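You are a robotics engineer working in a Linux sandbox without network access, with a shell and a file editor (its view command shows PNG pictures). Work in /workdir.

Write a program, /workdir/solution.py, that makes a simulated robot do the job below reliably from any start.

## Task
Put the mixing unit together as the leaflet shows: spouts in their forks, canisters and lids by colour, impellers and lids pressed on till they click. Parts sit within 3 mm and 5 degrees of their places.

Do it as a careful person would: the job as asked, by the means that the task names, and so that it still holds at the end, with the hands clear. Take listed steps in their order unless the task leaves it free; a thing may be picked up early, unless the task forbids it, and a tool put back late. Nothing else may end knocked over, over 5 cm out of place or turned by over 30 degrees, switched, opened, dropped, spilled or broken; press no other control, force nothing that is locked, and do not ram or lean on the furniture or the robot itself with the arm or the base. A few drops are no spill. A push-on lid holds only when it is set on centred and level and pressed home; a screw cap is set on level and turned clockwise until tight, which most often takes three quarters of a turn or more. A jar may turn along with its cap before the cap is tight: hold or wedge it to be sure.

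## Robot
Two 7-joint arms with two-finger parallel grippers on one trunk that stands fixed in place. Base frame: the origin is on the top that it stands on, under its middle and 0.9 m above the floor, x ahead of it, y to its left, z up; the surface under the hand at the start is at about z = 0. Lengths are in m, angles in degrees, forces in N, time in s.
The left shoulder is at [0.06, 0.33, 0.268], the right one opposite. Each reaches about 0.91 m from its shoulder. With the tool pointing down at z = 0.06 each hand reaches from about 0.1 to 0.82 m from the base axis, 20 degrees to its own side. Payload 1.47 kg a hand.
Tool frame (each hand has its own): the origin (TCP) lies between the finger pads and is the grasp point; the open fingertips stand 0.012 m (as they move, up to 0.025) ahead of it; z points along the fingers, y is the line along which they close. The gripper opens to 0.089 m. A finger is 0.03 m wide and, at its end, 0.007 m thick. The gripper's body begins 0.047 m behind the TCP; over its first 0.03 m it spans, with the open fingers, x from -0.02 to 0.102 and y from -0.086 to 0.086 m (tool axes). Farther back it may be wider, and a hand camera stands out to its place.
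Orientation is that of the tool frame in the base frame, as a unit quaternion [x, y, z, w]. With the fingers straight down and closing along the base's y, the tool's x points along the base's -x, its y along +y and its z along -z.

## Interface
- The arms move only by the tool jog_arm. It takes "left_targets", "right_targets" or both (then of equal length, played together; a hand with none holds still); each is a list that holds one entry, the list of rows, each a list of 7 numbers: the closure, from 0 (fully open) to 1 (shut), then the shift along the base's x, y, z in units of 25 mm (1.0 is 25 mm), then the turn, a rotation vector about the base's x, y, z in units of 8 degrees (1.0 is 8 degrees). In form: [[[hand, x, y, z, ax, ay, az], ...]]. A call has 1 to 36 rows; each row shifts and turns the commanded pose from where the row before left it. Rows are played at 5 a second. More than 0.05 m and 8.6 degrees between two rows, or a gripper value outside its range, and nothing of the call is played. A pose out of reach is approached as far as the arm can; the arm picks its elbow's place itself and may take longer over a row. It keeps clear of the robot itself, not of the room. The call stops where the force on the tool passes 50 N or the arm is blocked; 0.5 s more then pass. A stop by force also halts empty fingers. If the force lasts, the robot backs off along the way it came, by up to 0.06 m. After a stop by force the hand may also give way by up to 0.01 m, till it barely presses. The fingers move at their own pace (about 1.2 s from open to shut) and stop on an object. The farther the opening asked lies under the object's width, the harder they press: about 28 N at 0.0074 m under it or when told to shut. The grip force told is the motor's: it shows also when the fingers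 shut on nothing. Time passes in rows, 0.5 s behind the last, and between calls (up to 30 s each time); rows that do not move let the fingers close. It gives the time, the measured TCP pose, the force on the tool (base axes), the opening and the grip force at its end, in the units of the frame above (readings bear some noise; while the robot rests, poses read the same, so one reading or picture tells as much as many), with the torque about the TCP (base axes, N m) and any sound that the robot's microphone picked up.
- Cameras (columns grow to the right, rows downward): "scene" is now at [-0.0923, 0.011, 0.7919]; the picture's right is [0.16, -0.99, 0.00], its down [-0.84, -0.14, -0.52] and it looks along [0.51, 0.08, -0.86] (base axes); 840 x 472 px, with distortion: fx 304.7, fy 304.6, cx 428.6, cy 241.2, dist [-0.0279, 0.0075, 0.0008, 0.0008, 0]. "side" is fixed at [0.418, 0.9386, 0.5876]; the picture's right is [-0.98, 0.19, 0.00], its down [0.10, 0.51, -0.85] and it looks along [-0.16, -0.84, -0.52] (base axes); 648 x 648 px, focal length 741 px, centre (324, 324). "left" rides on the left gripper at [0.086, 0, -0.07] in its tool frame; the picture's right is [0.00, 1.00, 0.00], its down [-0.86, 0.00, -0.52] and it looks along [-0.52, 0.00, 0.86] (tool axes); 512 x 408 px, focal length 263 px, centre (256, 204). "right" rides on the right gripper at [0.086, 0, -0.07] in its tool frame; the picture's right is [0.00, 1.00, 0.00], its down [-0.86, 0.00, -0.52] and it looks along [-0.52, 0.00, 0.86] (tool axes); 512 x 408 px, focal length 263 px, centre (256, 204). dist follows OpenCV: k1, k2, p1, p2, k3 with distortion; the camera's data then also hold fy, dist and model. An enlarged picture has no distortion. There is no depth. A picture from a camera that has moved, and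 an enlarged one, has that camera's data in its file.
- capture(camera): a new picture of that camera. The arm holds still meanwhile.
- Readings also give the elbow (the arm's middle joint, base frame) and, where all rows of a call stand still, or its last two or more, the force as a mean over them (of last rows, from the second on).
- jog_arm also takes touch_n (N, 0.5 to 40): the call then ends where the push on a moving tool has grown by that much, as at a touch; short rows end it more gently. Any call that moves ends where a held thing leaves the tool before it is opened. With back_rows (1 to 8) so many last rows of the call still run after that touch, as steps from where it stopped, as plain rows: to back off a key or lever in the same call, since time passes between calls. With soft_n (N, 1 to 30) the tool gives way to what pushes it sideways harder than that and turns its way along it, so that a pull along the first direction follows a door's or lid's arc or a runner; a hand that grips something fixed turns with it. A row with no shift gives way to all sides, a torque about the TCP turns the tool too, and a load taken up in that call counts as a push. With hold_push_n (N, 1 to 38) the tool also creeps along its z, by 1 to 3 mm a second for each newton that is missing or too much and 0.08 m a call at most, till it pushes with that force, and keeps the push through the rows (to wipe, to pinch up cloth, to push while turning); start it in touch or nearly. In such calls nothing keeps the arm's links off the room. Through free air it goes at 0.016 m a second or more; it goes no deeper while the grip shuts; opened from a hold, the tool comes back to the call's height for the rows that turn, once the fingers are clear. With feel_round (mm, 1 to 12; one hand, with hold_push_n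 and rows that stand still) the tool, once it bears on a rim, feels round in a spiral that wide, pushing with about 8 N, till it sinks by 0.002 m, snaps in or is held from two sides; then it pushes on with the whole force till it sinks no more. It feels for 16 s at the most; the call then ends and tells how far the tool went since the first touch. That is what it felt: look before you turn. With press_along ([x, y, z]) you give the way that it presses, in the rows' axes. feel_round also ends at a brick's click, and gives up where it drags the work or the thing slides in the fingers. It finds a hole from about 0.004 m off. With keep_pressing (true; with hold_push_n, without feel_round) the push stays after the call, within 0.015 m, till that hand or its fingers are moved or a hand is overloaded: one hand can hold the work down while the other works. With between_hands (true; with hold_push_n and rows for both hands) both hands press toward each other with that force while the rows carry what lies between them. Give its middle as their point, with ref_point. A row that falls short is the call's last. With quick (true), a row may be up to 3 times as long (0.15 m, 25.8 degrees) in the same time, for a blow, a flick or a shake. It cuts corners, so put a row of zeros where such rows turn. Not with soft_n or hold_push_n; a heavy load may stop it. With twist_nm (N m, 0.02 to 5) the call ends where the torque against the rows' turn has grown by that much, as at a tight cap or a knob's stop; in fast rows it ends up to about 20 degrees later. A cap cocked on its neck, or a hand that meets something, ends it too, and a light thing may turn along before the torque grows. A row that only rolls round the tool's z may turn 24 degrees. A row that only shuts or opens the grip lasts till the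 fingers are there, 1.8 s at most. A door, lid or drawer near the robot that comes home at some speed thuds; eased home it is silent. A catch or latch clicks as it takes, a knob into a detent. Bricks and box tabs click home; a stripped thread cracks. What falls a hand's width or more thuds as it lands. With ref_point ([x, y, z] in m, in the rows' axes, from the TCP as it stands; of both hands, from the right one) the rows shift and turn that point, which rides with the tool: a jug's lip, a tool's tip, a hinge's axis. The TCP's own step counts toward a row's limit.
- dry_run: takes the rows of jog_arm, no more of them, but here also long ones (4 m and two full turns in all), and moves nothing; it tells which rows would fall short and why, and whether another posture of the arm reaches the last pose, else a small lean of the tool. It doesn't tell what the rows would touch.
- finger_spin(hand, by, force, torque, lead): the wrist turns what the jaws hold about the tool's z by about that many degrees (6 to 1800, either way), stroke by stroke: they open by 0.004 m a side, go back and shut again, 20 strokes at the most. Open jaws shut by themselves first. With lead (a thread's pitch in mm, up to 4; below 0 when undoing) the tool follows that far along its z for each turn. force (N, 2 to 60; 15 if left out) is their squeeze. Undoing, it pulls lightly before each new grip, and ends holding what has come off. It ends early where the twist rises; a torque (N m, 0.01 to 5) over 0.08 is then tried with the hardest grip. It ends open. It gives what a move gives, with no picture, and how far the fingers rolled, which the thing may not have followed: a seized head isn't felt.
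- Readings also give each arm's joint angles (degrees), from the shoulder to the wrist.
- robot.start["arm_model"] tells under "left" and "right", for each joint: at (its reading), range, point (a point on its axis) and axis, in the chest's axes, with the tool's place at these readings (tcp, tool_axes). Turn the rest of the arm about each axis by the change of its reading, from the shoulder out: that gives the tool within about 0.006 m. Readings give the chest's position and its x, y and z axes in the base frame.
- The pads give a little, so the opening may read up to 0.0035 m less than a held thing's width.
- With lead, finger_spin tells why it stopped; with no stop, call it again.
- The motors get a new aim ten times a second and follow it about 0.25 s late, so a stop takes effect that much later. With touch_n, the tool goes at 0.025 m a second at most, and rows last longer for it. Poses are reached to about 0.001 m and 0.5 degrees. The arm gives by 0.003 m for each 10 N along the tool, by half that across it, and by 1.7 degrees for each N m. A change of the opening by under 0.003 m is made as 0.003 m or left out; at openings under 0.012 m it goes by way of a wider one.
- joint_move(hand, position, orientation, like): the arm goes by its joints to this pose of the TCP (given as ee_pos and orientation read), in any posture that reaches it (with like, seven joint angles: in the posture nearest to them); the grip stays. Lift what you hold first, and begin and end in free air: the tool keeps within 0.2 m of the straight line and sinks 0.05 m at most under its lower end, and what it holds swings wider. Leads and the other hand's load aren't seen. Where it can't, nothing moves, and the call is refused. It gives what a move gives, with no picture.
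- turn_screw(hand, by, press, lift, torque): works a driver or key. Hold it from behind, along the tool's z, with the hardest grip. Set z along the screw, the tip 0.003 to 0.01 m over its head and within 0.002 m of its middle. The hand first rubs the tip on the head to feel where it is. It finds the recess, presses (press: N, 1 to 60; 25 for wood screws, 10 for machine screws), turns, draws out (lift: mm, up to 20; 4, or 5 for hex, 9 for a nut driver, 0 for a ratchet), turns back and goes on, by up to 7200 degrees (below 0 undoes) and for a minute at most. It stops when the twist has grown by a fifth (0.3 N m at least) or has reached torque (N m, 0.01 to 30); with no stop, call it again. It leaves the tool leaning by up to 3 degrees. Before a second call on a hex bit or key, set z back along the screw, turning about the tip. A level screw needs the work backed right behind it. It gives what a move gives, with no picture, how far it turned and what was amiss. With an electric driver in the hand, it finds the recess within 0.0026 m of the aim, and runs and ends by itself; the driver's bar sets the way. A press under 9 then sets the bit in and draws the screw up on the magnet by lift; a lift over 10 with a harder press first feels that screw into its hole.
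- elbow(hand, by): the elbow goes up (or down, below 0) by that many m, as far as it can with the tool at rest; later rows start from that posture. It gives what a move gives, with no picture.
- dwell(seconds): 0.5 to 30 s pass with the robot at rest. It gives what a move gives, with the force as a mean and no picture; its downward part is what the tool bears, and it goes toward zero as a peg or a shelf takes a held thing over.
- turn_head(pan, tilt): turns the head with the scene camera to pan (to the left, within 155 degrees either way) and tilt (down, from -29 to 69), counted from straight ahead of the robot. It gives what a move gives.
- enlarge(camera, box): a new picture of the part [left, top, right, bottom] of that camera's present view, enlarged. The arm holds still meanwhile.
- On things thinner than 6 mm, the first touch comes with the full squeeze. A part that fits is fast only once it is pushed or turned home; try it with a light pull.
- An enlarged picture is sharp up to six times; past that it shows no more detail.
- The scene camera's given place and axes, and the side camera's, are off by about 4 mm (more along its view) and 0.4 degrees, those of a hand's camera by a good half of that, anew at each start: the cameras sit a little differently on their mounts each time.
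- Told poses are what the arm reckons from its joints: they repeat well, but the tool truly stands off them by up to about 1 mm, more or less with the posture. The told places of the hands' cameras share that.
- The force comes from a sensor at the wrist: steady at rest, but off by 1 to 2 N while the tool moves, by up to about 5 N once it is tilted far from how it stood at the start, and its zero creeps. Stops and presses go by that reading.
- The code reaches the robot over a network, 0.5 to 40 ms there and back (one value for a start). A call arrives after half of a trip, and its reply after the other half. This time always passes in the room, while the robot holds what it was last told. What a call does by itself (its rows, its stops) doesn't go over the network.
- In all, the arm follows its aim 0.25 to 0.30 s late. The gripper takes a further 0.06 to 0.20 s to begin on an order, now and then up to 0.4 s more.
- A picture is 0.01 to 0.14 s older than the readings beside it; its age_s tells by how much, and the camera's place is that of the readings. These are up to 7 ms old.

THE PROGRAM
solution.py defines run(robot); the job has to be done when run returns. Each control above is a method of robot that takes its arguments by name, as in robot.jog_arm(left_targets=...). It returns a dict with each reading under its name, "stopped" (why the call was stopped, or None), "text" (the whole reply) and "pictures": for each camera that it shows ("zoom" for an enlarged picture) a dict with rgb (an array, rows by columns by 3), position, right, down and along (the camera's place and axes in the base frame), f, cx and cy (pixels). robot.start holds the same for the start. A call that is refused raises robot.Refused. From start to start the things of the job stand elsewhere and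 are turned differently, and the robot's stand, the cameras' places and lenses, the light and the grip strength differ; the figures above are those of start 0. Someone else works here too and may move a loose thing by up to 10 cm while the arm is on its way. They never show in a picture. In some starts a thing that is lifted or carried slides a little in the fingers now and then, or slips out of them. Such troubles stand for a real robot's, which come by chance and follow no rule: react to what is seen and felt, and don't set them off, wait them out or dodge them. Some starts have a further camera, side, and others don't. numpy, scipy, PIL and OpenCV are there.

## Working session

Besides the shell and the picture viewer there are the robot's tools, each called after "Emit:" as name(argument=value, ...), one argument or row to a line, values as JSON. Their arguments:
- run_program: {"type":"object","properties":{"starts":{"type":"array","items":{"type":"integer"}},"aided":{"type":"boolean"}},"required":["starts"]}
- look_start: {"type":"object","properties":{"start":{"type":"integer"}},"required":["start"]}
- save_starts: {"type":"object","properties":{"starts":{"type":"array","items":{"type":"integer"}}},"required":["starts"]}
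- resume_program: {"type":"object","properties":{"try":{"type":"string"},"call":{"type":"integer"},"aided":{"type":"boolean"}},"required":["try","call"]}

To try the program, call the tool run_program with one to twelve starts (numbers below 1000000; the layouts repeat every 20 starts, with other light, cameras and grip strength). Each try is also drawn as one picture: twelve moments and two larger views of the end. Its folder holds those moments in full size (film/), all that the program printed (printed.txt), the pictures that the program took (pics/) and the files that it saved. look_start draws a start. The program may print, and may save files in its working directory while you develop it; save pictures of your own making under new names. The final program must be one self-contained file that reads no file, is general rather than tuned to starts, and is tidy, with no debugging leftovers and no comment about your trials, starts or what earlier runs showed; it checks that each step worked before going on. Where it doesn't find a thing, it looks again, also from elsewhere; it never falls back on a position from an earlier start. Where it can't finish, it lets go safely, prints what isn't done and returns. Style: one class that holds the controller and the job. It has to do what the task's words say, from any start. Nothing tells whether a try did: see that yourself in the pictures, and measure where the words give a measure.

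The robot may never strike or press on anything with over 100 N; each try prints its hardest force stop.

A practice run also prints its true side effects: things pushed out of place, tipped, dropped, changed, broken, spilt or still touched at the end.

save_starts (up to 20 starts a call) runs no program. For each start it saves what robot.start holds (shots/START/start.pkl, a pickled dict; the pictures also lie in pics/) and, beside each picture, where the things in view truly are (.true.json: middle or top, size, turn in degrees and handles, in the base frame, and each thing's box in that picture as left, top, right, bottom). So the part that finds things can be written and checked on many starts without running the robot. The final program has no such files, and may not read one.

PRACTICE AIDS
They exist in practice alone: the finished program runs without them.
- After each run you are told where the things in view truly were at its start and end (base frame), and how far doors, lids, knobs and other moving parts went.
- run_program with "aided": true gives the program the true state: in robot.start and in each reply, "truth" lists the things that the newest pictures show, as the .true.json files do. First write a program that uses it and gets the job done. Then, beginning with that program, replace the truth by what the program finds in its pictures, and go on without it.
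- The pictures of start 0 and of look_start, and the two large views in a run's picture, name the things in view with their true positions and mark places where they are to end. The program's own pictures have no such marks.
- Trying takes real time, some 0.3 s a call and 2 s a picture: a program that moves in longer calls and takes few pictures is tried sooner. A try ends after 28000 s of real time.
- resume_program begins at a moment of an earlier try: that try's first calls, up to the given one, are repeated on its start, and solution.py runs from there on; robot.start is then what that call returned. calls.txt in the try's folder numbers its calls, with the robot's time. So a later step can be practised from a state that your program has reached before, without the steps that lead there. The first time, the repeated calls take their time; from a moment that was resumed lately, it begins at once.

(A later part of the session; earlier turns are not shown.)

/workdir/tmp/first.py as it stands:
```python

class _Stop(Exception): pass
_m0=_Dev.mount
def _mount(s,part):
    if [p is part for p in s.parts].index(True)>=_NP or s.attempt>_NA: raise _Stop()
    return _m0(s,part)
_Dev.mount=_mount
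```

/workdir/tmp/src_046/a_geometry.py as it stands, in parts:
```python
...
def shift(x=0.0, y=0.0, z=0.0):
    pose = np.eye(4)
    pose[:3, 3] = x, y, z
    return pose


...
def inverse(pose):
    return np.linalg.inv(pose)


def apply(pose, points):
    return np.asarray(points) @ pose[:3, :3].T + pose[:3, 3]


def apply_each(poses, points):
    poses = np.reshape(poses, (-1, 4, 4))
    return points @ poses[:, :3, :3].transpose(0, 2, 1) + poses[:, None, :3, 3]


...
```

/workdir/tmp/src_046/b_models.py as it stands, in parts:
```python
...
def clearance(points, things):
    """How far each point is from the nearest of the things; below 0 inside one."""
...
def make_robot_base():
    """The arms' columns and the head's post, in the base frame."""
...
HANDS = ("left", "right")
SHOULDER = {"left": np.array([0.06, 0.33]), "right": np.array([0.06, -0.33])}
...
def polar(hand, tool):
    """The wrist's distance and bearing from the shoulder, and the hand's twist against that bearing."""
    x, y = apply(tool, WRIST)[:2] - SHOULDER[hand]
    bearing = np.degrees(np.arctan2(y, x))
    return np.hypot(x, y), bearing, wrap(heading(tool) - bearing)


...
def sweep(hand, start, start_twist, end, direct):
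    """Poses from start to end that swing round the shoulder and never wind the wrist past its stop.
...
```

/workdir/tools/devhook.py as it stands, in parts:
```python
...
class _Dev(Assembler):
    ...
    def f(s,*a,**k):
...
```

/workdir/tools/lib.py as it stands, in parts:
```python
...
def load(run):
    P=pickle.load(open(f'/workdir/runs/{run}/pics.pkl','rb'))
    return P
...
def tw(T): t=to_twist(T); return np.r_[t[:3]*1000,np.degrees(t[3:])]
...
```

View /workdir/tmp/m.png

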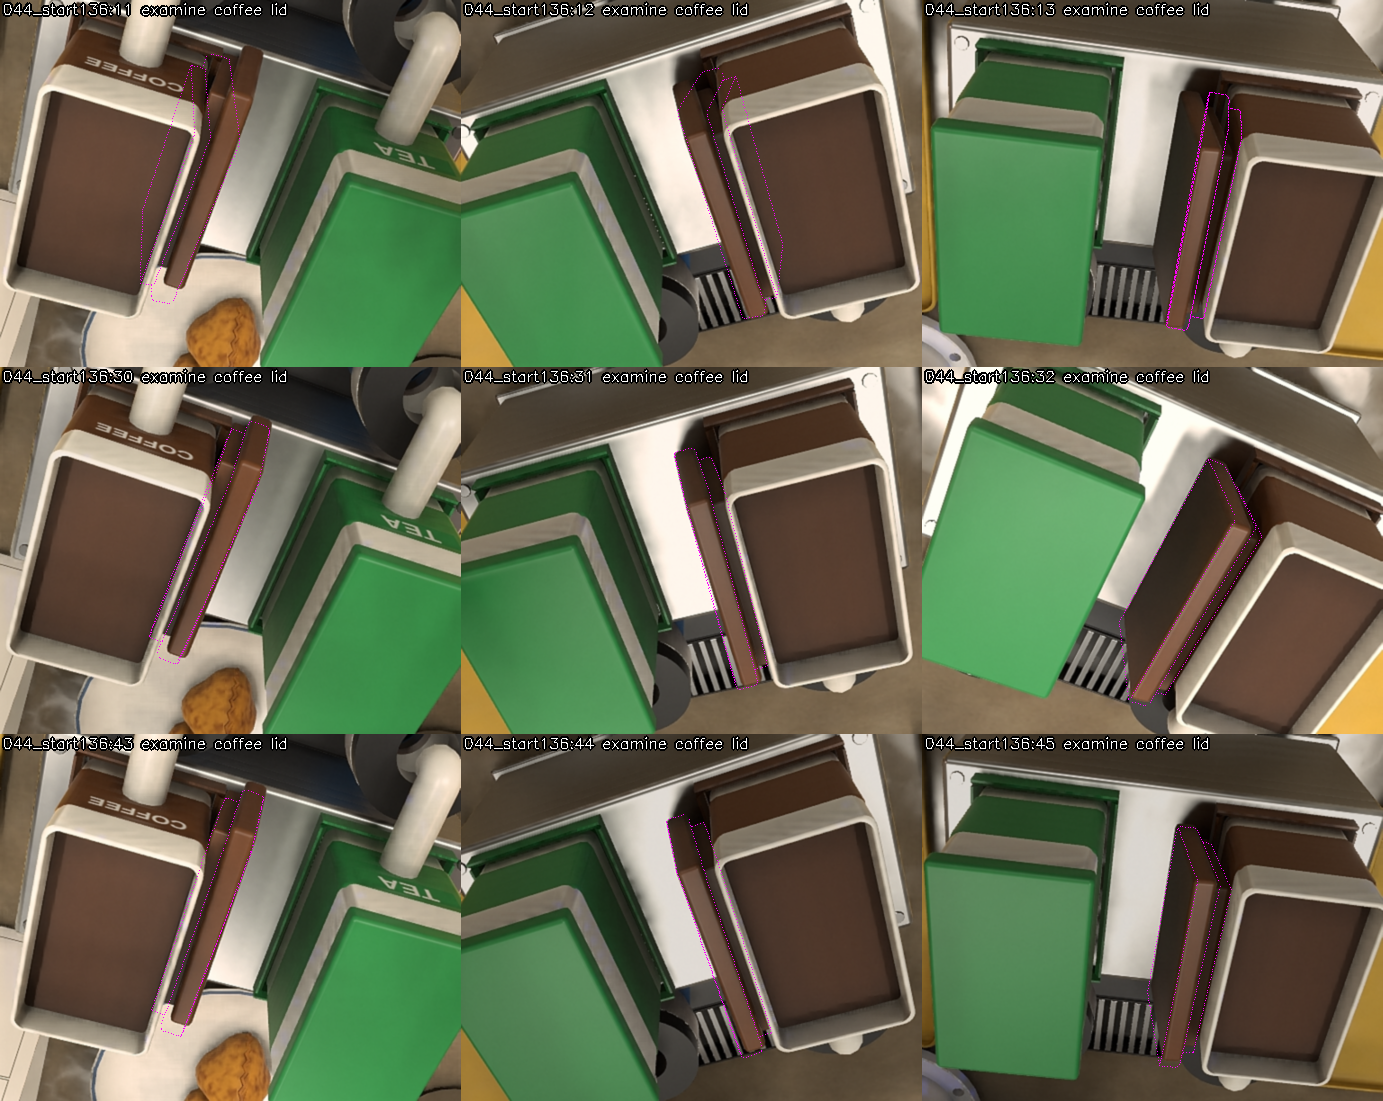

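Emit:
run_program(
  starts=[143,146,148,144],
  aided=true,
)

```text
start 143: the program ran to its end; ended at 131 s after 69 calls; force stops 0; side effects: none; picture: runs/047_start143/film.png
truly, at the start (base frame, m): mixer chassis middle [0.32, 0.21, 0.063], turned -90.0 degrees; mixer drip pan middle [0.258, 0.562, 0.014], turned -180.0 degrees; blue whipper chamber middle [0.254, 0.02, 0.025], turned -90.0 degrees; white mixer funnel middle [0.363, 0.041, 0.023], turned -50.0 degrees; black steam cover middle [0.452, 0.019, 0.013], turned -39.0 degrees; green tea canister middle [0.381, 0.48, 0.039], turned -90.0 degrees; blue whipper chamber middle [0.254, -0.065, 0.025], turned -90.0 degrees; white mixer funnel middle [0.343, -0.062, 0.023], turned -90.0 degrees; black steam cover middle [0.43, -0.062, 0.012], turned -90.0 degrees; brown coffee canister middle [0.381, 0.393, 0.039], turned -90.0 degrees; red impeller middle [0.207, -0.164, 0.015], turned -89.0 degrees; green canister lid middle [0.41, -0.15, 0.012], turned -90.0 degrees; red impeller middle [0.316, -0.131, 0.015], turned -130.0 degrees; brown canister lid middle [0.412, 0.578, 0.012], turned 100.0 degrees; mixing unit leaflet middle [0.605, -0.08, 0.133], turned -90.0 degrees; yellow draining tray middle [0.33, -0.06, 0.006], turned -90.0 degrees
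truly, at the end (base frame, m): mixer chassis middle [0.32, 0.21, 0.063], turned -90.0 degrees; mixer drip pan middle [0.232, 0.209, 0.018], turned 90.0 degrees; blue whipper chamber middle [0.254, 0.02, 0.025], turned -90.0 degrees; white mixer funnel middle [0.363, 0.041, 0.023], turned -50.0 degrees; black steam cover middle [0.452, 0.019, 0.013], turned -39.0 degrees; green tea canister middle [0.381, 0.48, 0.039], turned -90.0 degrees; blue whipper chamber middle [0.254, -0.065, 0.025], turned -90.0 degrees; white mixer funnel middle [0.343, -0.062, 0.023], turned -90.0 degrees; black steam cover middle [0.43, -0.062, 0.012], turned -90.0 degrees; brown coffee canister middle [0.381, 0.393, 0.039], turned -90.0 degrees; red impeller middle [0.207, -0.164, 0.015], turned -89.0 degrees; green canister lid middle [0.41, -0.15, 0.012], turned -90.0 degrees; red impeller middle [0.316, -0.131, 0.015], turned -130.0 degrees; brown canister lid middle [0.412, 0.578, 0.012], turned 100.0 degrees; yellow canister tray middle [0.33, 0.48, 0.006], turned -90.0 degrees; yellow draining tray middle [0.33, -0.06, 0.006], turned -90.0 degrees
CRASH

start 146: the program ran to its end; ended at 286 s after 130 calls; force stops 0; side effects: none; picture: runs/047_start146/film.png
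truly, at the start (base frame, m): mixer chassis middle [0.27, 0.06, 0.063], turned -90.0 degrees; mixer drip pan middle [0.196, 0.374, 0.014], turned -70.0 degrees; blue whipper chamber middle [0.15, -0.117, 0.025], turned -125.0 degrees; white mixer funnel middle [0.293, -0.125, 0.023], turned -90.0 degrees; black steam cover middle [0.368, -0.137, 0.012], turned -91.0 degrees; green tea canister middle [0.331, 0.33, 0.039], turned -90.0 degrees; blue whipper chamber middle [0.182, -0.217, 0.025], turned -68.0 degrees; white mixer funnel middle [0.293, -0.212, 0.023], turned -90.0 degrees; black steam cover middle [0.38, -0.212, 0.012], turned -90.0 degrees; brown coffee canister middle [0.331, 0.243, 0.039], turned -90.0 degrees; red impeller middle [0.205, -0.307, 0.015], turned -173.0 degrees; green canister lid middle [0.341, -0.3, 0.012], turned -3.0 degrees; red impeller middle [0.265, -0.297, 0.015], turned -90.0 degrees; brown canister lid middle [0.355, 0.417, 0.012], turned -90.0 degrees; mixing unit leaflet middle [0.555, -0.23, 0.133], turned -90.0 degrees; samosa middle [0.52, 0.115, 0.032], turned 90.0 degrees
truly, at the end (base frame, m): mixer chassis middle [0.27, 0.06, 0.063], turned -90.0 degrees; mixer drip pan middle [0.183, 0.06, 0.018], turned 90.0 degrees; blue whipper chamber middle [0.15, -0.117, 0.025], turned -125.0 degrees; white mixer funnel middle [0.293, -0.125, 0.023], turned -90.0 degrees; black steam cover middle [0.368, -0.137, 0.012], turned -91.0 degrees; green tea canister middle [0.331, 0.33, 0.039], turned -90.0 degrees; blue whipper chamber middle [0.182, -0.217, 0.025], turned -68.0 degrees; white mixer funnel middle [0.293, -0.212, 0.023], turned -90.0 degrees; black steam cover middle [0.38, -0.212, 0.012], turned -90.0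 degrees; brown coffee canister middle [0.331, 0.243, 0.039], turned -90.0 degrees; red impeller middle [0.205, -0.307, 0.015], turned -173.0 degrees; green canister lid middle [0.341, -0.3, 0.012], turned -3.0 degrees; red impeller middle [0.265, -0.297, 0.015], turned -90.0 degrees; brown canister lid middle [0.355, 0.417, 0.012], turned -90.0 degrees; yellow draining tray middle [0.28, -0.21, 0.006], turned -90.0 degrees; samosa middle [0.52, 0.115, 0.032], turned 90.0 degrees
pan: the arm fell short
pan: it is not on its seat
pan: the arm fell short
pan: no hand could take it where it lay
CRASH

start 148: the program ran to its end; ended at 138 s after 71 calls; force stops 0; side effects: none; picture: runs/047_start148/film.png
truly, at the start (base frame, m): mixer chassis middle [0.32, 0.16, 0.063], turned -90.0 degrees; mixer drip pan middle [0.245, 0.41, 0.014], turned -90.0 degrees; blue whipper chamber middle [0.244, -0.009, 0.025], turned -125.0 degrees; white mixer funnel middle [0.355, -0.013, 0.023], turned 105.0 degrees; black steam cover middle [0.43, -0.025, 0.012], turned -90.0 degrees; green tea canister middle [0.38, 0.43, 0.039], turned -90.0 degrees; blue whipper chamber middle [0.254, -0.115, 0.025], turned -90.0 degrees; white mixer funnel middle [0.343, -0.112, 0.023], turned -90.0 degrees; black steam cover middle [0.43, -0.112, 0.012], turned -90.0 degrees; brown coffee canister middle [0.381, 0.343, 0.039], turned -90.0 degrees; red impeller middle [0.239, -0.175, 0.015], turned -45.0 degrees; green canister lid middle [0.41, -0.2, 0.012], turned -90.0 degrees; red impeller middle [0.315, -0.197, 0.015], turned -90.0 degrees; brown canister lid middle [0.405, 0.517, 0.012], turned -90.0 degrees; yellow draining tray middle [0.33, -0.11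, 0.006], turned -90.0 degrees; mixing unit leaflet middle [0.605, -0.13, 0.133], turned -90.0 degrees
truly, at the end (base frame, m): mixer chassis middle [0.32, 0.16, 0.063], turned -90.0 degrees; mixer drip pan middle [0.231, 0.16, 0.018], turned -90.0 degrees; blue whipper chamber middle [0.244, -0.009, 0.025], turned -125.0 degrees; white mixer funnel middle [0.355, -0.013, 0.023], turned 105.0 degrees; black steam cover middle [0.43, -0.025, 0.012], turned -90.0 degrees; green tea canister middle [0.38, 0.43, 0.039], turned -90.0 degrees; blue whipper chamber middle [0.254, -0.115, 0.025], turned -90.0 degrees; white mixer funnel middle [0.343, -0.112, 0.023], turned -90.0 degrees; black steam cover middle [0.43, -0.112, 0.012], turned -90.0 degrees; brown coffee canister middle [0.381, 0.343, 0.039], turned -90.0 degrees; red impeller middle [0.239, -0.175, 0.015], turned -45.0 degrees; green canister lid middle [0.41, -0.2, 0.012], turned -90.0 degrees; red impeller middle [0.315, -0.197, 0.015], turned -90.0 degrees; brown canister lid middle [0.405, 0.517, 0.012], turned -90.0 degrees; yellow canister tray middle [0.33, 0.43, 0.006], turned -90.0 degrees; yellow draining tray middle [0.33, -0.11, 0.006], turned -90.0 degrees
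CRASH

start 144: the program ran to its end; ended at 241 s after 116 calls; force stops 0; side effects: none; picture: runs/047_start144/film.png
truly, at the start (base frame, m): mixer chassis middle [0.27, 0.11, 0.063], turned -90.0 degrees; mixer drip pan middle [0.195, 0.36, 0.014], turned -90.0 degrees; blue whipper chamber middle [0.202, -0.075, 0.025], turned 170.0 degrees; white mixer funnel middle [0.293, -0.075, 0.023], turned -90.0 degrees; black steam cover middle [0.38, -0.075, 0.012], turned -90.0 degrees; green tea canister middle [0.335, 0.378, 0.039], turned 106.0 degrees; blue whipper chamber middle [0.204, -0.165, 0.025], turned -90.0 degrees; white mixer funnel middle [0.293, -0.162, 0.023], turned -90.0 degrees; black steam cover middle [0.38, -0.162, 0.012], turned -90.0 degrees; brown coffee canister middle [0.331, 0.293, 0.039], turned -90.0 degrees; red impeller middle [0.19, -0.247, 0.015], turned -90.0 degrees; green canister lid middle [0.36, -0.25, 0.012], turned -90.0 degrees; red impeller middle [0.265, -0.247, 0.015], turned -90.0 degrees; brown canister lid middle [0.355, 0.467, 0.012], turned -90.0 degrees; mixing unit leaflet middle [0.555, -0.18, 0.133], turned -90.0 degrees; samosa middle [0.52, 0.165, 0.032], turned 90.0 degrees
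truly, at the end (base frame, m): mixer chassis middle [0.27, 0.11, 0.063], turned -90.0 degrees; mixer drip pan middle [0.182, 0.109, 0.018], turned 90.0 degrees; blue whipper chamber middle [0.204, -0.101, 0.025], turned 175.0 degrees; white mixer funnel middle [0.293, -0.075, 0.023], turned -90.0 degrees; black steam cover middle [0.38, -0.075, 0.012], turned -90.0 degrees; green tea canister middle [0.335, 0.378, 0.039], turned 106.0 degrees; blue whipper chamber middle [0.205, -0.166, 0.025], turned -90.0 degrees; white mixer funnel middle [0.293, -0.162, 0.023], turned -90.0 degrees; black steam cover middle [0.38, -0.162, 0.012], turned -90.0 degrees; brown coffee canister middle [0.331, 0.293, 0.039], turned -90.0 degrees; red impeller middle [0.191, -0.248, 0.015], turned -90.0 degrees; green canister lid middle [0.361, -0.25, 0.012], turned -90.0 degrees; red impeller middle [0.266, -0.248, 0.015], turned -90.0 degrees; brown canister lid middle [0.355, 0.467, 0.012], turned -90.0 degrees; yellow canister tray middle [0.28, 0.38, 0.006], turned -90.0 degrees; yellow draining tray middle [0.28, -0.161, 0.006], turned -90.0 degrees
pan: something is in its way
pan: it slipped out of the fingers
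pan: stopped in row 1 (left hand): the held thing left the tool; the commanded pose is now the measured one
CRASH
```

```bash
cd /workdir; sed -n '/^MOUNT PAN/,$p' runs/047_start144/log.txt | cut -c1-190 | head -75
```

```text
MOUNT PAN right
 take pan right
 approach pan right
 note_clutter pan right
  #40 t94.6 jog_arm right_targets=24 [249.0, -658.7, 300.6] F [0.1, 0.5, 0.0] g 0.0888 J [20, -48, -56, 122, -38, 90, -45]  
  #41 t96.0 jog_arm left_targets=1 [249.8, 659.2, 300.6] F [0.0, 0.0, 0.2] g 0.0601 J [8, -36, -52, 123, -28, 83, -54]  
  #43 t99.9 jog_arm left_targets=17 [195.7, 407.9, 109.2] F [0.3, 0.1, 0.7] g 0.0601 J [-26, -48, -29, 173, -4, 68, 49]  
  #44 pic 12 left f451
    reg pan 0.80 d [-1.0 -0.1 0.0 0.0 0.0 -0.4]
  #45 t101.8 jog_arm left_targets=6 touch_n=6 [195.2, 400.0, 90.5] F [0.1, 0.1, 1.0] g 0.0601 J [-26, -46, -30, 176, -5, 64, 49]  
    pick left (194.7,379.2,44.9 h90.3 t24.0) polar [ 0.2  48.1  42.16]
  #46 t105.7 jog_arm left_targets=17 touch_n=5 [194.7, 379.4, 44.3] F [0.2, -0.2, 0.7] g 0.0601 J [-13, -43, -48, 181, -19, 52, 57]  
  #47 pic 13 left f344
    reg pan 0.73 d [0.2 -0.3 0.0 0.0 0.0 -0.2]
  #48 t109.0 jog_arm left_targets=1 [194.8, 379.4, 44.6] F [0.3, -0.3, 0.8] g 0.048 J [-13, -43, -48, 181, -19, 52, 57]  
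  #49 pic 14 left f347
    reg pan 0.72 d [-0.2 -0.5 0.0 0.0 0.0 0.0]
  #51 t111.5 jog_arm left_targets=3 [194.7, 401.6, 110.1] F [0.0, -0.4, 0.0] g 0.048 J [-16, -55, -41, 173, -14, 71, 59]  
    lean 24
 bring pan left
  #53 t117.5 jog_arm left_targets=27 [182.7, 89.5, 179.6] F [-0.2, 0.3, -0.8] g 0.0528 J [75, -17, -5, 141, -9, 78, -16]  
  #54 pic 15 left f269
    reg pan 0.36 d [0.0 35.5 11.6 73.7 0.1 -0.1]
    reg chassis 0.51 d [0.2 0.0 0.0 0.0 0.0 0.3]
  #55 t125.0 jog_arm left_targets=36 touch_n=6 [181.9, 87.1, 91.3] F [-2.9, 0.1, -0.6] g 0.0501 J [80, 37, -4, 109, -12, 107, -10] stopped in row 26 (left hand): TOUCH 
 !! something is in its way
 recover pan left
  #57 t126.1 jog_arm left_targets=3 [182.9, 34.7, 121.4] F [-1.1, 0.5, -0.1] g 0.038 J [81, 42, -3, 95, -12, 118, -11]  
 !! it slipped out of the fingers
 recover pan left
  #59 t126.5 jog_arm left_targets=3 [182.9, 34.7, 121.5] F [-1.2, 0.4, 0.0] g 0.03 J [81, 42, -3, 95, -12, 118, -11] stopped in row 1 (left hand): the held thing left the tool 
 !! stopped in row 1 (left hand): the held thing left the tool; the commanded pose is now the measured one
 recover pan left
  #61 t127.6 jog_arm left_targets=3 [182.6, -33.6, 139.6] F [-1.2, 0.6, 0.1] g 0.0 J [81, 53, -3, 71, -12, 130, -12]  
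 stocktake  left
 scan  left
  #62 t128.4 elbow hand=left by=0.10799999999999998 [182.6, -33.3, 139.4] F [-1.0, 0.4, -0.1] g 0.0 J [81, 53, -3, 71, -12, 130, -12]  {'left hand out of reach, approached as far as the arm 
  #64 t132.6 jog_arm left_targets=18 [405.9, 116.5, 329.1] F [-0.1, 0.1, -0.1] g 0.0888 J [57, -15, -22, 115, -6, 79, 5]  
  #65 pic 16 left f269
    reg chassis 0.63 d [-0.3 0.6 0.0 0.0 0.0 -0.1]
    reg coffee chamber 0.28 d [-15.4 -11.1 2.6 -0.1 1.4 8.8]
    reg coffee funnel 0.89 d [0.8 -0.8 0.0 0.0 0.0 0.0]
    reg coffee cover 0.69 d [0.5 -0.2 0.0 0.0 0.0 0.0]
    reg tea canister 0.70 d [-0.6 0.3 0.0 0.0 0.0 0.9]
    reg coffee canister 0.60 d [1.4 -0.9 0.0 0.0 0.0 -0.0]
    reg coffee lid 0.82 d [-2.2 0.2 -2.5 -0.4 0.0 -0.1]
 scan  left
  #67 t139.9 jog_arm left_targets=8 [216.3, -22.2, 320.5] F [0.0, 0.1, 0.1] g 0.0888 J [70, -18, -4, 120, -1, 78, 1]  
  #68 pic 17 left f269
    disc coffee chamber 0.74 (202.0,-122.8,0.0 h84.9 t0.0) 1.6s
MOUNT PAN left
 hunt pan left
  #70 t143.8 jog_arm left_targets=8 [160.6, -29.3, 271.3] F [0.0, 0.0, 0.2] g 0.0888 J [80, -20, -5, 130, -2, 70, -29]  
  #71 pic 18 left f269
  #73 t145.9 jog_arm left_targets=8 [216.9, -26.1, 271.5] F [-0.1, 0.1, 0.0] g 0.0888 J [70, -17, -4, 127, -1, 70, 1]  
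  #74 pic 19 left f269
  #76 t149.7 jog_arm left_targets=16 [252.0, 99.0, 272.1] F [0.0, 0.2, 0.0] g 0.0888 J [48, -35, 2, 141, 1, 74, 84]  
  #77 pic 20 left f269
    tumble pan seed [171.0, 43.0, 38.0] ev 488 0.85 (162.2,69.0,12.8 h-178.0 t1.4) T1 16.6s
 examine pan left
  #79 t174.9 jog_arm left_targets=31 [104.1, 71.5, 190.2] F [-0.4, 0.3, 0.1] g 0.0888 J [109, -46, -26, 158, -20, 67, -84]  
  #80 pic 21 left f501
  #82 t179.1 jog_arm left_targets=18 [183.8, 15.2, 190.9] F [-0.2, 0.4, 0.0] g 0.0888 J [83, -24, -14, 146, -7, 58, 6]  
  #83 pic 22 left f522
  #85 t182.9 jog_arm left_targets=16 [212.4, 100.4, 190.6] F [0.0, 0.4, 0.2] g 0.0888 J [58, -38, -1, 156, -1, 62, 90]  
  #86 pic 23 left f552
    tumble pan seed [162.0, 69.0, 23.0] ev 950 0.82 (162.5,68.8,14.3 h2.1 t0.1) T0 16.8s
    TRUE [0.163, 0.069, 0.025] yaw 92.0 tilt 0 mine [0.1625, 0.0688, 0.0243]
 take pan left
 approach pan left
 note_clutter pan left
  #87 t203.8 jog_arm left_targets=1 [212.5, 100.2, 190.7] F [-0.2, 0.3, 0.3] g 0.0601 J [58, -38, -1, 156, -1, 62, 90]  
  #89 t208.2 jog_arm left_targets=19 [162.5, 68.8, 118.8] F [-0.3, 0.1, 0.0] g 0.0601 J [88, -30, -21, 163, -14, 47, -8]  
  #90 pic 24 left f365
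    reg pan 0.76 d [0.1 -0.1 -0.0 0.0 0.0 -0.1]
```

```bash
cd /workdir; sed -n '/^MOUNT PAN/,$p' runs/047_start146/log.txt | grep -v "reg \(tea\|coffee\)" | cut -c1-230 | head -64
```

```text
MOUNT PAN right
 take pan right
 approach pan right
 note_clutter pan right
  #41 t90.8 jog_arm right_targets=1 [259.6, -141.5, 185.7] F [0.1, 0.1, -0.1] g 0.06 J [64, -40, -19, 157, -14, 62, -54]  
  #43 t96.9 jog_arm right_targets=27 [213.4, 329.2, 109.0] F [0.0, 0.2, 0.8] g 0.06 J [76, 36, -2, 94, 28, 34, 124]  
  #44 pic 12 right f450
    reg pan 0.78 d [-0.5 1.3 -1.1 -0.1 -0.4 -0.2]
  #45 t100.1 jog_arm right_targets=6 touch_n=6 [209.7, 337.6, 89.9] F [0.0, -0.1, 0.1] g 0.06 J [76, 39, -2, 92, 28, 32, 123]  
    pick right (202.4,356.7,43.9 h-69.8 t23.9) polar [   0.62   73.51 -143.29]
  #46 t104.2 jog_arm right_targets=17 touch_n=5 [203.6, 354.3, 48.2] F [0.0, -0.2, 0.4] g 0.06 J [77, 46, -1, 88, 28, 29, 124]  
 !! the arm fell short
 recover pan right
  #48 t105.5 jog_arm right_targets=3 [212.8, 327.3, 112.6] F [-0.1, 0.0, 0.3] g 0.06 J [76, 35, -2, 95, 27, 33, 124]  
 stocktake  right
 scan  right
  #49 t113.4 jog_arm right_targets=36 [453.1, -461.8, 269.6] F [0.0, 0.0, 0.1] g 0.0888 J [22, -7, -38, 115, -5, 79, -5]  
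  #50 t116.7 jog_arm right_targets=9 [249.2, -659.3, 299.8] F [0.2, 0.3, -0.2] g 0.0888 J [7, -36, -52, 123, -28, 83, -55]  
  #52 t122.1 jog_arm left_targets=24 [400.1, 57.8, 329.5] F [-0.3, 0.0, -0.1] g 0.0888 J [28, -9, 10, 109, 2, 79, -1]  
  #53 pic 13 left f269
    reg chassis 0.76 d [-0.2 1.2 0.0 0.0 0.0 0.3]
    reg pan 0.62 d [-2.3 -0.5 -0.3 1.7 0.5 -0.1]
 scan  left
  #55 t129.6 jog_arm left_targets=14 [276.3, 400.7, 233.3] F [0.2, -0.3, 0.0] g 0.0888 J [-2, -54, -13, 156, -10, 77, 11]  
  #56 pic 14 left f269
MOUNT PAN left
 take pan left
 approach pan left
 note_clutter pan left
  #57 t132.5 jog_arm left_targets=1 [276.5, 400.6, 233.3] F [0.2, -0.2, -0.1] g 0.06 J [-2, -54, -12, 156, -10, 77, 11]  
  #58 dry {'left hand would fall short': "row 10 (row 10: the arm would meet the robot's body; short by 0.007 m and 0.0 degrees; no clear posture reaches the last pose from here; it does with the tool turned by [-5.0, 13.0, 6.0] d
  #59 t135.8 jog_arm left_targets=10 [249.9, 659.3, 300.0] F [-0.4, -0.2, 0.0] g 0.0888 J [6, -35, -51, 123, -27, 82, -55]  
  #60 t138.0 jog_arm right_targets=1 [249.2, -659.2, 300.1] F [0.1, 0.1, -0.3] g 0.06 J [7, -36, -52, 123, -28, 82, -55]  
  #62 t146.1 jog_arm right_targets=36 [399.0, 174.8, 302.2] F [0.0, -0.4, 0.3] g 0.06 J [73, 10, -26, 102, 35, 52, -65]  
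  #63 t149.3 jog_arm right_targets=13 [217.7, 309.5, 99.4] F [-0.2, 0.2, 0.6] g 0.06 J [79, 32, -6, 104, 66, 26, -92]  
  #64 pic 15 right f363
    reg pan 0.74 d [1.9 0.5 -0.0 0.0 -0.0 -0.1]
  #65 t152.4 jog_arm right_targets=6 touch_n=6 [216.0, 320.9, 82.6] F [-0.4, -0.1, 0.3] g 0.06 J [79, 36, -5, 101, 67, 26, -92]  
    pick right (204.8,349.9,43.3 h109.7 t37.6) polar [ 0.57 69.96 39.78]
  #66 t156.4 jog_arm right_targets=17 touch_n=5 [204.7, 350.1, 44.0] F [-0.1, -0.3, 0.2] g 0.06 J [79, 44, -3, 94, 68, 24, -92]  
  #67 pic 16 right f269
    reg pan 0.86 d [0.1 -0.1 0.7 -1.4 -0.1 0.2]
  #68 t159.8 jog_arm right_targets=1 [204.9, 350.0, 44.1] F [-0.1, -0.3, 0.1] g 0.048 J [79, 44, -3, 94, 68, 24, -92]  
  #69 pic 17 right f269
    reg pan 0.79 d [0.1 -0.2 0.0 0.0 -0.0 -0.1]
  #71 t161.2 jog_arm right_targets=3 [216.5, 317.8, 101.9] F [0.1, -0.2, -0.4] g 0.048 J [80, 33, -7, 102, 65, 28, -90]  
    lean 37
 bring pan right
  #73 t168.6 jog_arm right_targets=31 [183.1, 84.3, 180.6] F [0.6, 0.4, -1.1] g 0.048 J [127, 47, -69, 90, 22, 104, 142]  
  #74 pic 18 right f269
    reg pan 0.71 d [-0.0 0.1 0.1 -0.0 -0.0 -0.0]
    reg chassis 0.81 d [0.4 -1.1 0.0 0.0 0.0 -0.3]
  #75 t176.9 jog_arm right_targets=31 touch_n=6 [183.1, 84.4, 68.3] F [0.5, 0.5, -1.1] g 0.048 J [122, 52, -57, 96, 25, 90, 145]  
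  #76 pic 19 right f269
    reg pan 0.75 d [0.0 0.1 0.0 0.0 -0.0 -0.0]
    reg chassis 0.58 d [0.4 0.0 0.0 0.0 0.0 0.3]
 insert pan right
  #77 t180.0 jog_arm right_targets=6 touch_n=4 [181.7, 84.1, 63.7] F [0.1, -0.6, -1.0] g 0.048 J [122, 52, -57, 97, 26, 89, 145] stopped in row 4 (right hand): TOUCH 
  #78 t180.8 jog_arm right_targets=1 [181.6, 84.4, 63.6] F [-2.8, -2.9, 4.7] g 0.048 J [121, 51, -55, 97, 24, 88, 146]  
  #79 t181.6 jog_arm right_targets=1 [180.8, 84.5, 63.0] F [-2.3, -3.3, 5.4] g 0.048 J [121, 51, -55, 97, 24, 88, 146]  
  #80 t182.4 jog_arm right_targets=1 [179.8, 84.2, 60.9] F [-3.1, -1.4, 4.0] g 0.048 J [120, 50, -54, 97, 23, 88, 147]  
  #81 t183.2 jog_arm right_targets=1 [179.6, 84.2, 60.2] F [-3.9, -2.1, 5.7] g 0.048 J [120, 50, -54, 98, 23, 87, 147]  
  #82 t184.1 jog_arm right_targets=1 [179.1, 83.4, 58.6] F [-2.4, -1.0, 3.3] g 0.048 J [120, 50, -53, 98, 23, 87, 147]  
  #83 t184.9 jog_arm right_targets=1 [178.7, 83.5, 56.9] F [-1.2, -1.0, 4.1] g 0.048 J [119, 49, -52, 98, 22, 87, 148]  
```

```bash
cd /workdir/tools; cat > t43.py <<'E'
from lib import *
import re
exec(open('../src/z_job.py').read())
base=make_robot_base()
for r in sys.argv[1:]:
    try: P=load(r)
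    except Exception: continue
    for a,b in zip(P,P[1:]):
        if b['held'] and not a['held'] and b['step'].startswith('bring') and (b['held']=='pan' or os.environ.get('ALL')):
            h=b['cam']; it=THINGS[b['held']]; hold=inverse(a['tool'])@a['things'][b['held']]
            st=shift(z=.015)@a['tool']@shift(z=-.055); st[2,3]=max(st[2,3],b['tool'][2,3]); out=[]
            for d in (0,1):
                ps=sweep(h,st,polar(h,st)[2],b['tool'],d); pts=apply_each(ps,apply(hold,it.bulk))
                col=np.min([np.linalg.norm(pts[...,:2]-SHOULDER[k],axis=-1).min(1) for k in HANDS],axis=0)
                post=clearance(pts,[SimpleNamespace(pose=np.eye(4),solids=base.solids[:3])]).min(1)
                out.append(f'col {col[0]*1000:.0f}..{col.min()*1000:.0f} post {post.min()*1000:.0f} z{pts[col.argmin(),:,2].mean()*1000:.0f}')
            fit=[f for f in b['fits'] if f[0]==b['held']][0]; mv=tw(inverse(b['things'][b['held']])@fit[2])
            print(r,b['held'],h,np.round(polar(h,st),2),np.round(polar(h,b['tool']),2),'| round',out[0],'| direct',out[1],'| moved %.0f mm %.0f deg'%(np.linalg.norm(mv[:3]),np.linalg.norm(mv[3:])))
E
python t43.py $(cd ../runs; ls -d 047_* 036_* 038_* 027_*); grep -h "!! it slipped" -B1 ../runs/0{27,36,38}_*/log.txt | grep "#" | cut -c1-150 | head -20
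```

```text
027_start81 pan left [  0.23 -36.77 126.66] [  0.24 -45.04 -45.01] | round col 161..161 post 128 z149 | direct col 161..161 post 128 z149 | moved 0 mm 0 deg
027_start82 pan left [  0.26  15.8  -15.9 ] [  0.34 -69.   -21.59] | round col 154..154 post 81 z149 | direct col 154..133 post 81 z149 | moved 0 mm 0 deg
027_start85 pan left [ 0.22 51.65 38.59] [  0.36 -70.19 -19.22] | round col 112..85 post 83 z150 | direct col 112..44 post 83 z150 | moved 0 mm 0 deg
027_start88 pan left [   0.2    23.32 -113.24] [  0.24 -44.93 -44.99] | round col 161..161 post 141 z150 | direct col 161..161 post 141 z150 | moved 0 mm 0 deg
027_start89 pan left [   0.24   38.82 -128.71] [  0.25 -30.52  28.66] | round col 161..161 post 266 z149 | direct col 161..161 post 266 z149 | moved 0 mm 0 deg
027_start91 pan left [  0.23 -37.05 127.31] [  0.24 -44.95 -45.01] | round col 161..161 post 125 z149 | direct col 161..161 post 125 z149 | moved 0 mm 0 deg
027_start93 pan right [  0.33  73.04 -80.58] [ 0.48 75.13 14.86] | round col 300..218 post -1 z149 | direct col 300..218 post -1 z149 | moved 4 mm 10 deg
027_start94 pan left [  0.23 -36.91 126.62] [  0.24 -44.91 -45.37] | round col 161..161 post 128 z149 | direct col 161..161 post 128 z149 | moved 0 mm 0 deg
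027_start96 pan left [ 0.25 60.05 29.97] [  0.29 -65.87 -24.06] | round col 111..94 post 102 z149 | direct col 111..66 post 102 z149 | moved 1 mm 0 deg
027_start98 pan left [ 0.22 51.81 38.39] [  0.36 -70.19 -20.19] | round col 111..84 post 81 z149 | direct col 111..46 post 81 z149 | moved 0 mm 0 deg
027_start99 pan left [   0.22   49.9  -146.76] [  0.21 -54.6  -35.38] | round col 94..94 post 81 z149 | direct col 94..94 post 81 z149 | moved 0 mm 0 deg
036_start100 pan left [  0.3  -68.47  78.46] [  0.32 -39.14 -40.56] | round col 270..230 post 52 z177 | direct col 270..220 post 52 z177 | moved 0 mm 0 deg
036_start103 pan left [  0.3   49.68 -49.45] [  0.21 -35.05 -55.11] | round col 241..155 post 169 z149 | direct col 241..155 post 169 z149 | moved 0 mm 0 deg
036_start104 pan left [ 0.22 51.83 38.17] [  0.36 -70.17 -19.67] | round col 111..85 post 81 z149 | direct col 111..44 post 81 z149 | moved 0 mm 0 deg
036_start106 pan right [  0.44  50.89 -50.89] [ 0.41 72.62 17.21] | round col 358..218 post 81 z149 | direct col 358..218 post 81 z149 | moved 0 mm 0 deg
036_start107 pan left [   0.23   56.98 -141.53] [  0.34 -69.17 159.23] | round col 120..120 post 80 z150 | direct col 120..120 post 80 z150 | moved 0 mm 0 deg
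036_start109 pan left [   0.24   38.96 -129.17] [  0.26 -31.02  28.71] | round col 161..161 post 265 z150 | direct col 161..161 post 265 z150 | moved 0 mm 0 deg
036_start110 pan left [ 0.21 49.16 40.76] [  0.27 -63.26 -27.  ] | round col 111..84 post 102 z150 | direct col 111..84 post 102 z150 | moved 23 mm 0 deg
036_start110 pan left [  0.3  -23.39  23.5 ] [  0.21 -54.17 -35.99] | round col 221..136 post 103 z149 | direct col 221..136 post 103 z149 | moved 2 mm 0 deg
036_start111 pan left [  0.23 -37.01 127.06] [  0.24 -44.65 -45.78] | round col 161..161 post 127 z149 | direct col 161..161 post 127 z149 | moved 0 mm 0 deg
036_start112 pan left [ 0.2  47.33 41.62] [  0.29 -65.75 -24.56] | round col 113..107 post 81 z149 | direct col 113..107 post 81 z149 | moved 0 mm 0 deg
036_start115 pan left [  0.23 -36.93 127.18] [  0.24 -44.88 -44.81] | round col 162..162 post 128 z150 | direct col 162..162 post 128 z150 | moved 0 mm 0 deg
036_start117 pan left [   0.22   19.19 -109.19] [  0.28 -52.92 -37.09] | round col 182..182 post 129 z150 | direct col 182..182 post 129 z150 | moved 0 mm 0 deg
036_start119 pan left [   0.22   50.2  -146.9 ] [  0.21 -54.33 -35.88] | round col 95..95 post 80 z149 | direct col 95..95 post 80 z149 | moved 0 mm 0 deg
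038_start121 pan left [  0.23 -37.   127.17] [  0.24 -45.09 -45.19] | round col 160..160 post 127 z149 | direct col 160..160 post 127 z149 | moved 0 mm 0 deg
038_start123 pan left [  0.31  49.81 -49.93] [  0.21 -34.93 -55.23] | round col 243..154 post 170 z149 | direct col 243..154 post 170 z149 | moved 0 mm 0 deg
038_start128 pan left [   0.2    23.16 -113.49] [  0.24 -44.87 -45.3 ] | round col 160..160 post 141 z149 | direct col 160..160 post 141 z149 | moved 0 mm 0 deg
038_start136 pan left [ 0.21 52.63 36.97] [  0.25 -60.77 -29.27] | round col 107..94 post 102 z149 | direct col 107..94 post 102 z149 | moved 0 mm 0 deg
047_start143 pan left [  0.31  49.53 -49.99] [  0.21 -35.   -55.16] | round col 242..154 post 170 z149 | direct col 242..154 post 170 z149 | moved 0 mm 0 deg
047_start144 pan left [ 0.22 51.86 38.42] [  0.36 -70.01 -19.85] | round col 111..85 post 82 z149 | direct col 111..45 post 82 z149 | moved 37 mm 74 deg
047_start144 pan left [  0.28 -68.67 -19.55] [  0.25 -60.75 -29.09] | round col 202..175 post 64 z148 | direct col 202..175 post 64 z148 | moved 0 mm 0 deg
047_start146 pan right [ 0.55 67.63 42.12] [   0.58   77.81 -167.62] | round col 120..120 post 82 z150 | direct col 120..120 post 82 z150 | moved 0 mm 0 deg
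047_start148 pan left [   0.2    23.4  -113.24] [  0.24 -44.5  -45.42] | round col 161..161 post 142 z149 | direct col 161..161 post 142 z149 | moved 0 mm 0 deg
  #312 t501.2 jog_arm left_targets=10 [404.5, 243.6, 149.0] F [-0.2, -0.1, 0.0] g 0.0196 J [77, -32, -60, 145, -33, 56, -140] stopped in row 1 (left h
  #378 t628.9 jog_arm right_targets=28 [393.7, 92.3, 259.0] F [-0.4, -0.1, 0.0] g 0.0151 J [70, 13, -20, 96, 5, 72, -124] stopped in row 27 (right han
  #74 t132.6 jog_arm right_targets=15 [265.3, 38.6, 208.7] F [0.0, -0.6, -0.1] g 0.0265 J [101, -10, -38, 128, -7, 60, 29] stopped in row 7 (right han
  #364 t581.3 jog_arm left_targets=28 [440.3, 321.8, 232.5] F [-0.2, -0.1, -0.2] g 0.0 J [12, -17, -10, 134, -3, 64, -43] stopped in row 10 (left hand
  #340 t569.2 jog_arm left_targets=3 [331.5, 296.9, 138.0] F [0.0, 0.3, 0.2] g 0.018 J [-2, -33, 9, 162, 6, 51, 5] stopped in row 3 (left hand): the h
  #339 t514.6 jog_arm right_targets=28 [367.8, 56.6, 252.1] F [0.0, 0.6, -0.6] g 0.0196 J [49, 4, 3, 108, 0, 68, -106] stopped in row 25 (right hand):
  #348 t549.5 jog_arm left_targets=36 [356.3, 419.5, 183.5] F [0.0, 0.0, -0.1] g 0.0211 J [-32, -30, 14, 152, 8, 58, 139] stopped in row 5 (left hand)
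  #322 t506.8 jog_arm left_targets=36 [357.1, 338.9, 273.2] F [0.0, 0.6, 0.0] g 0.0239 J [-59, -52, 40, 139, 30, 85, 139] stopped in row 6 (left hand)
```

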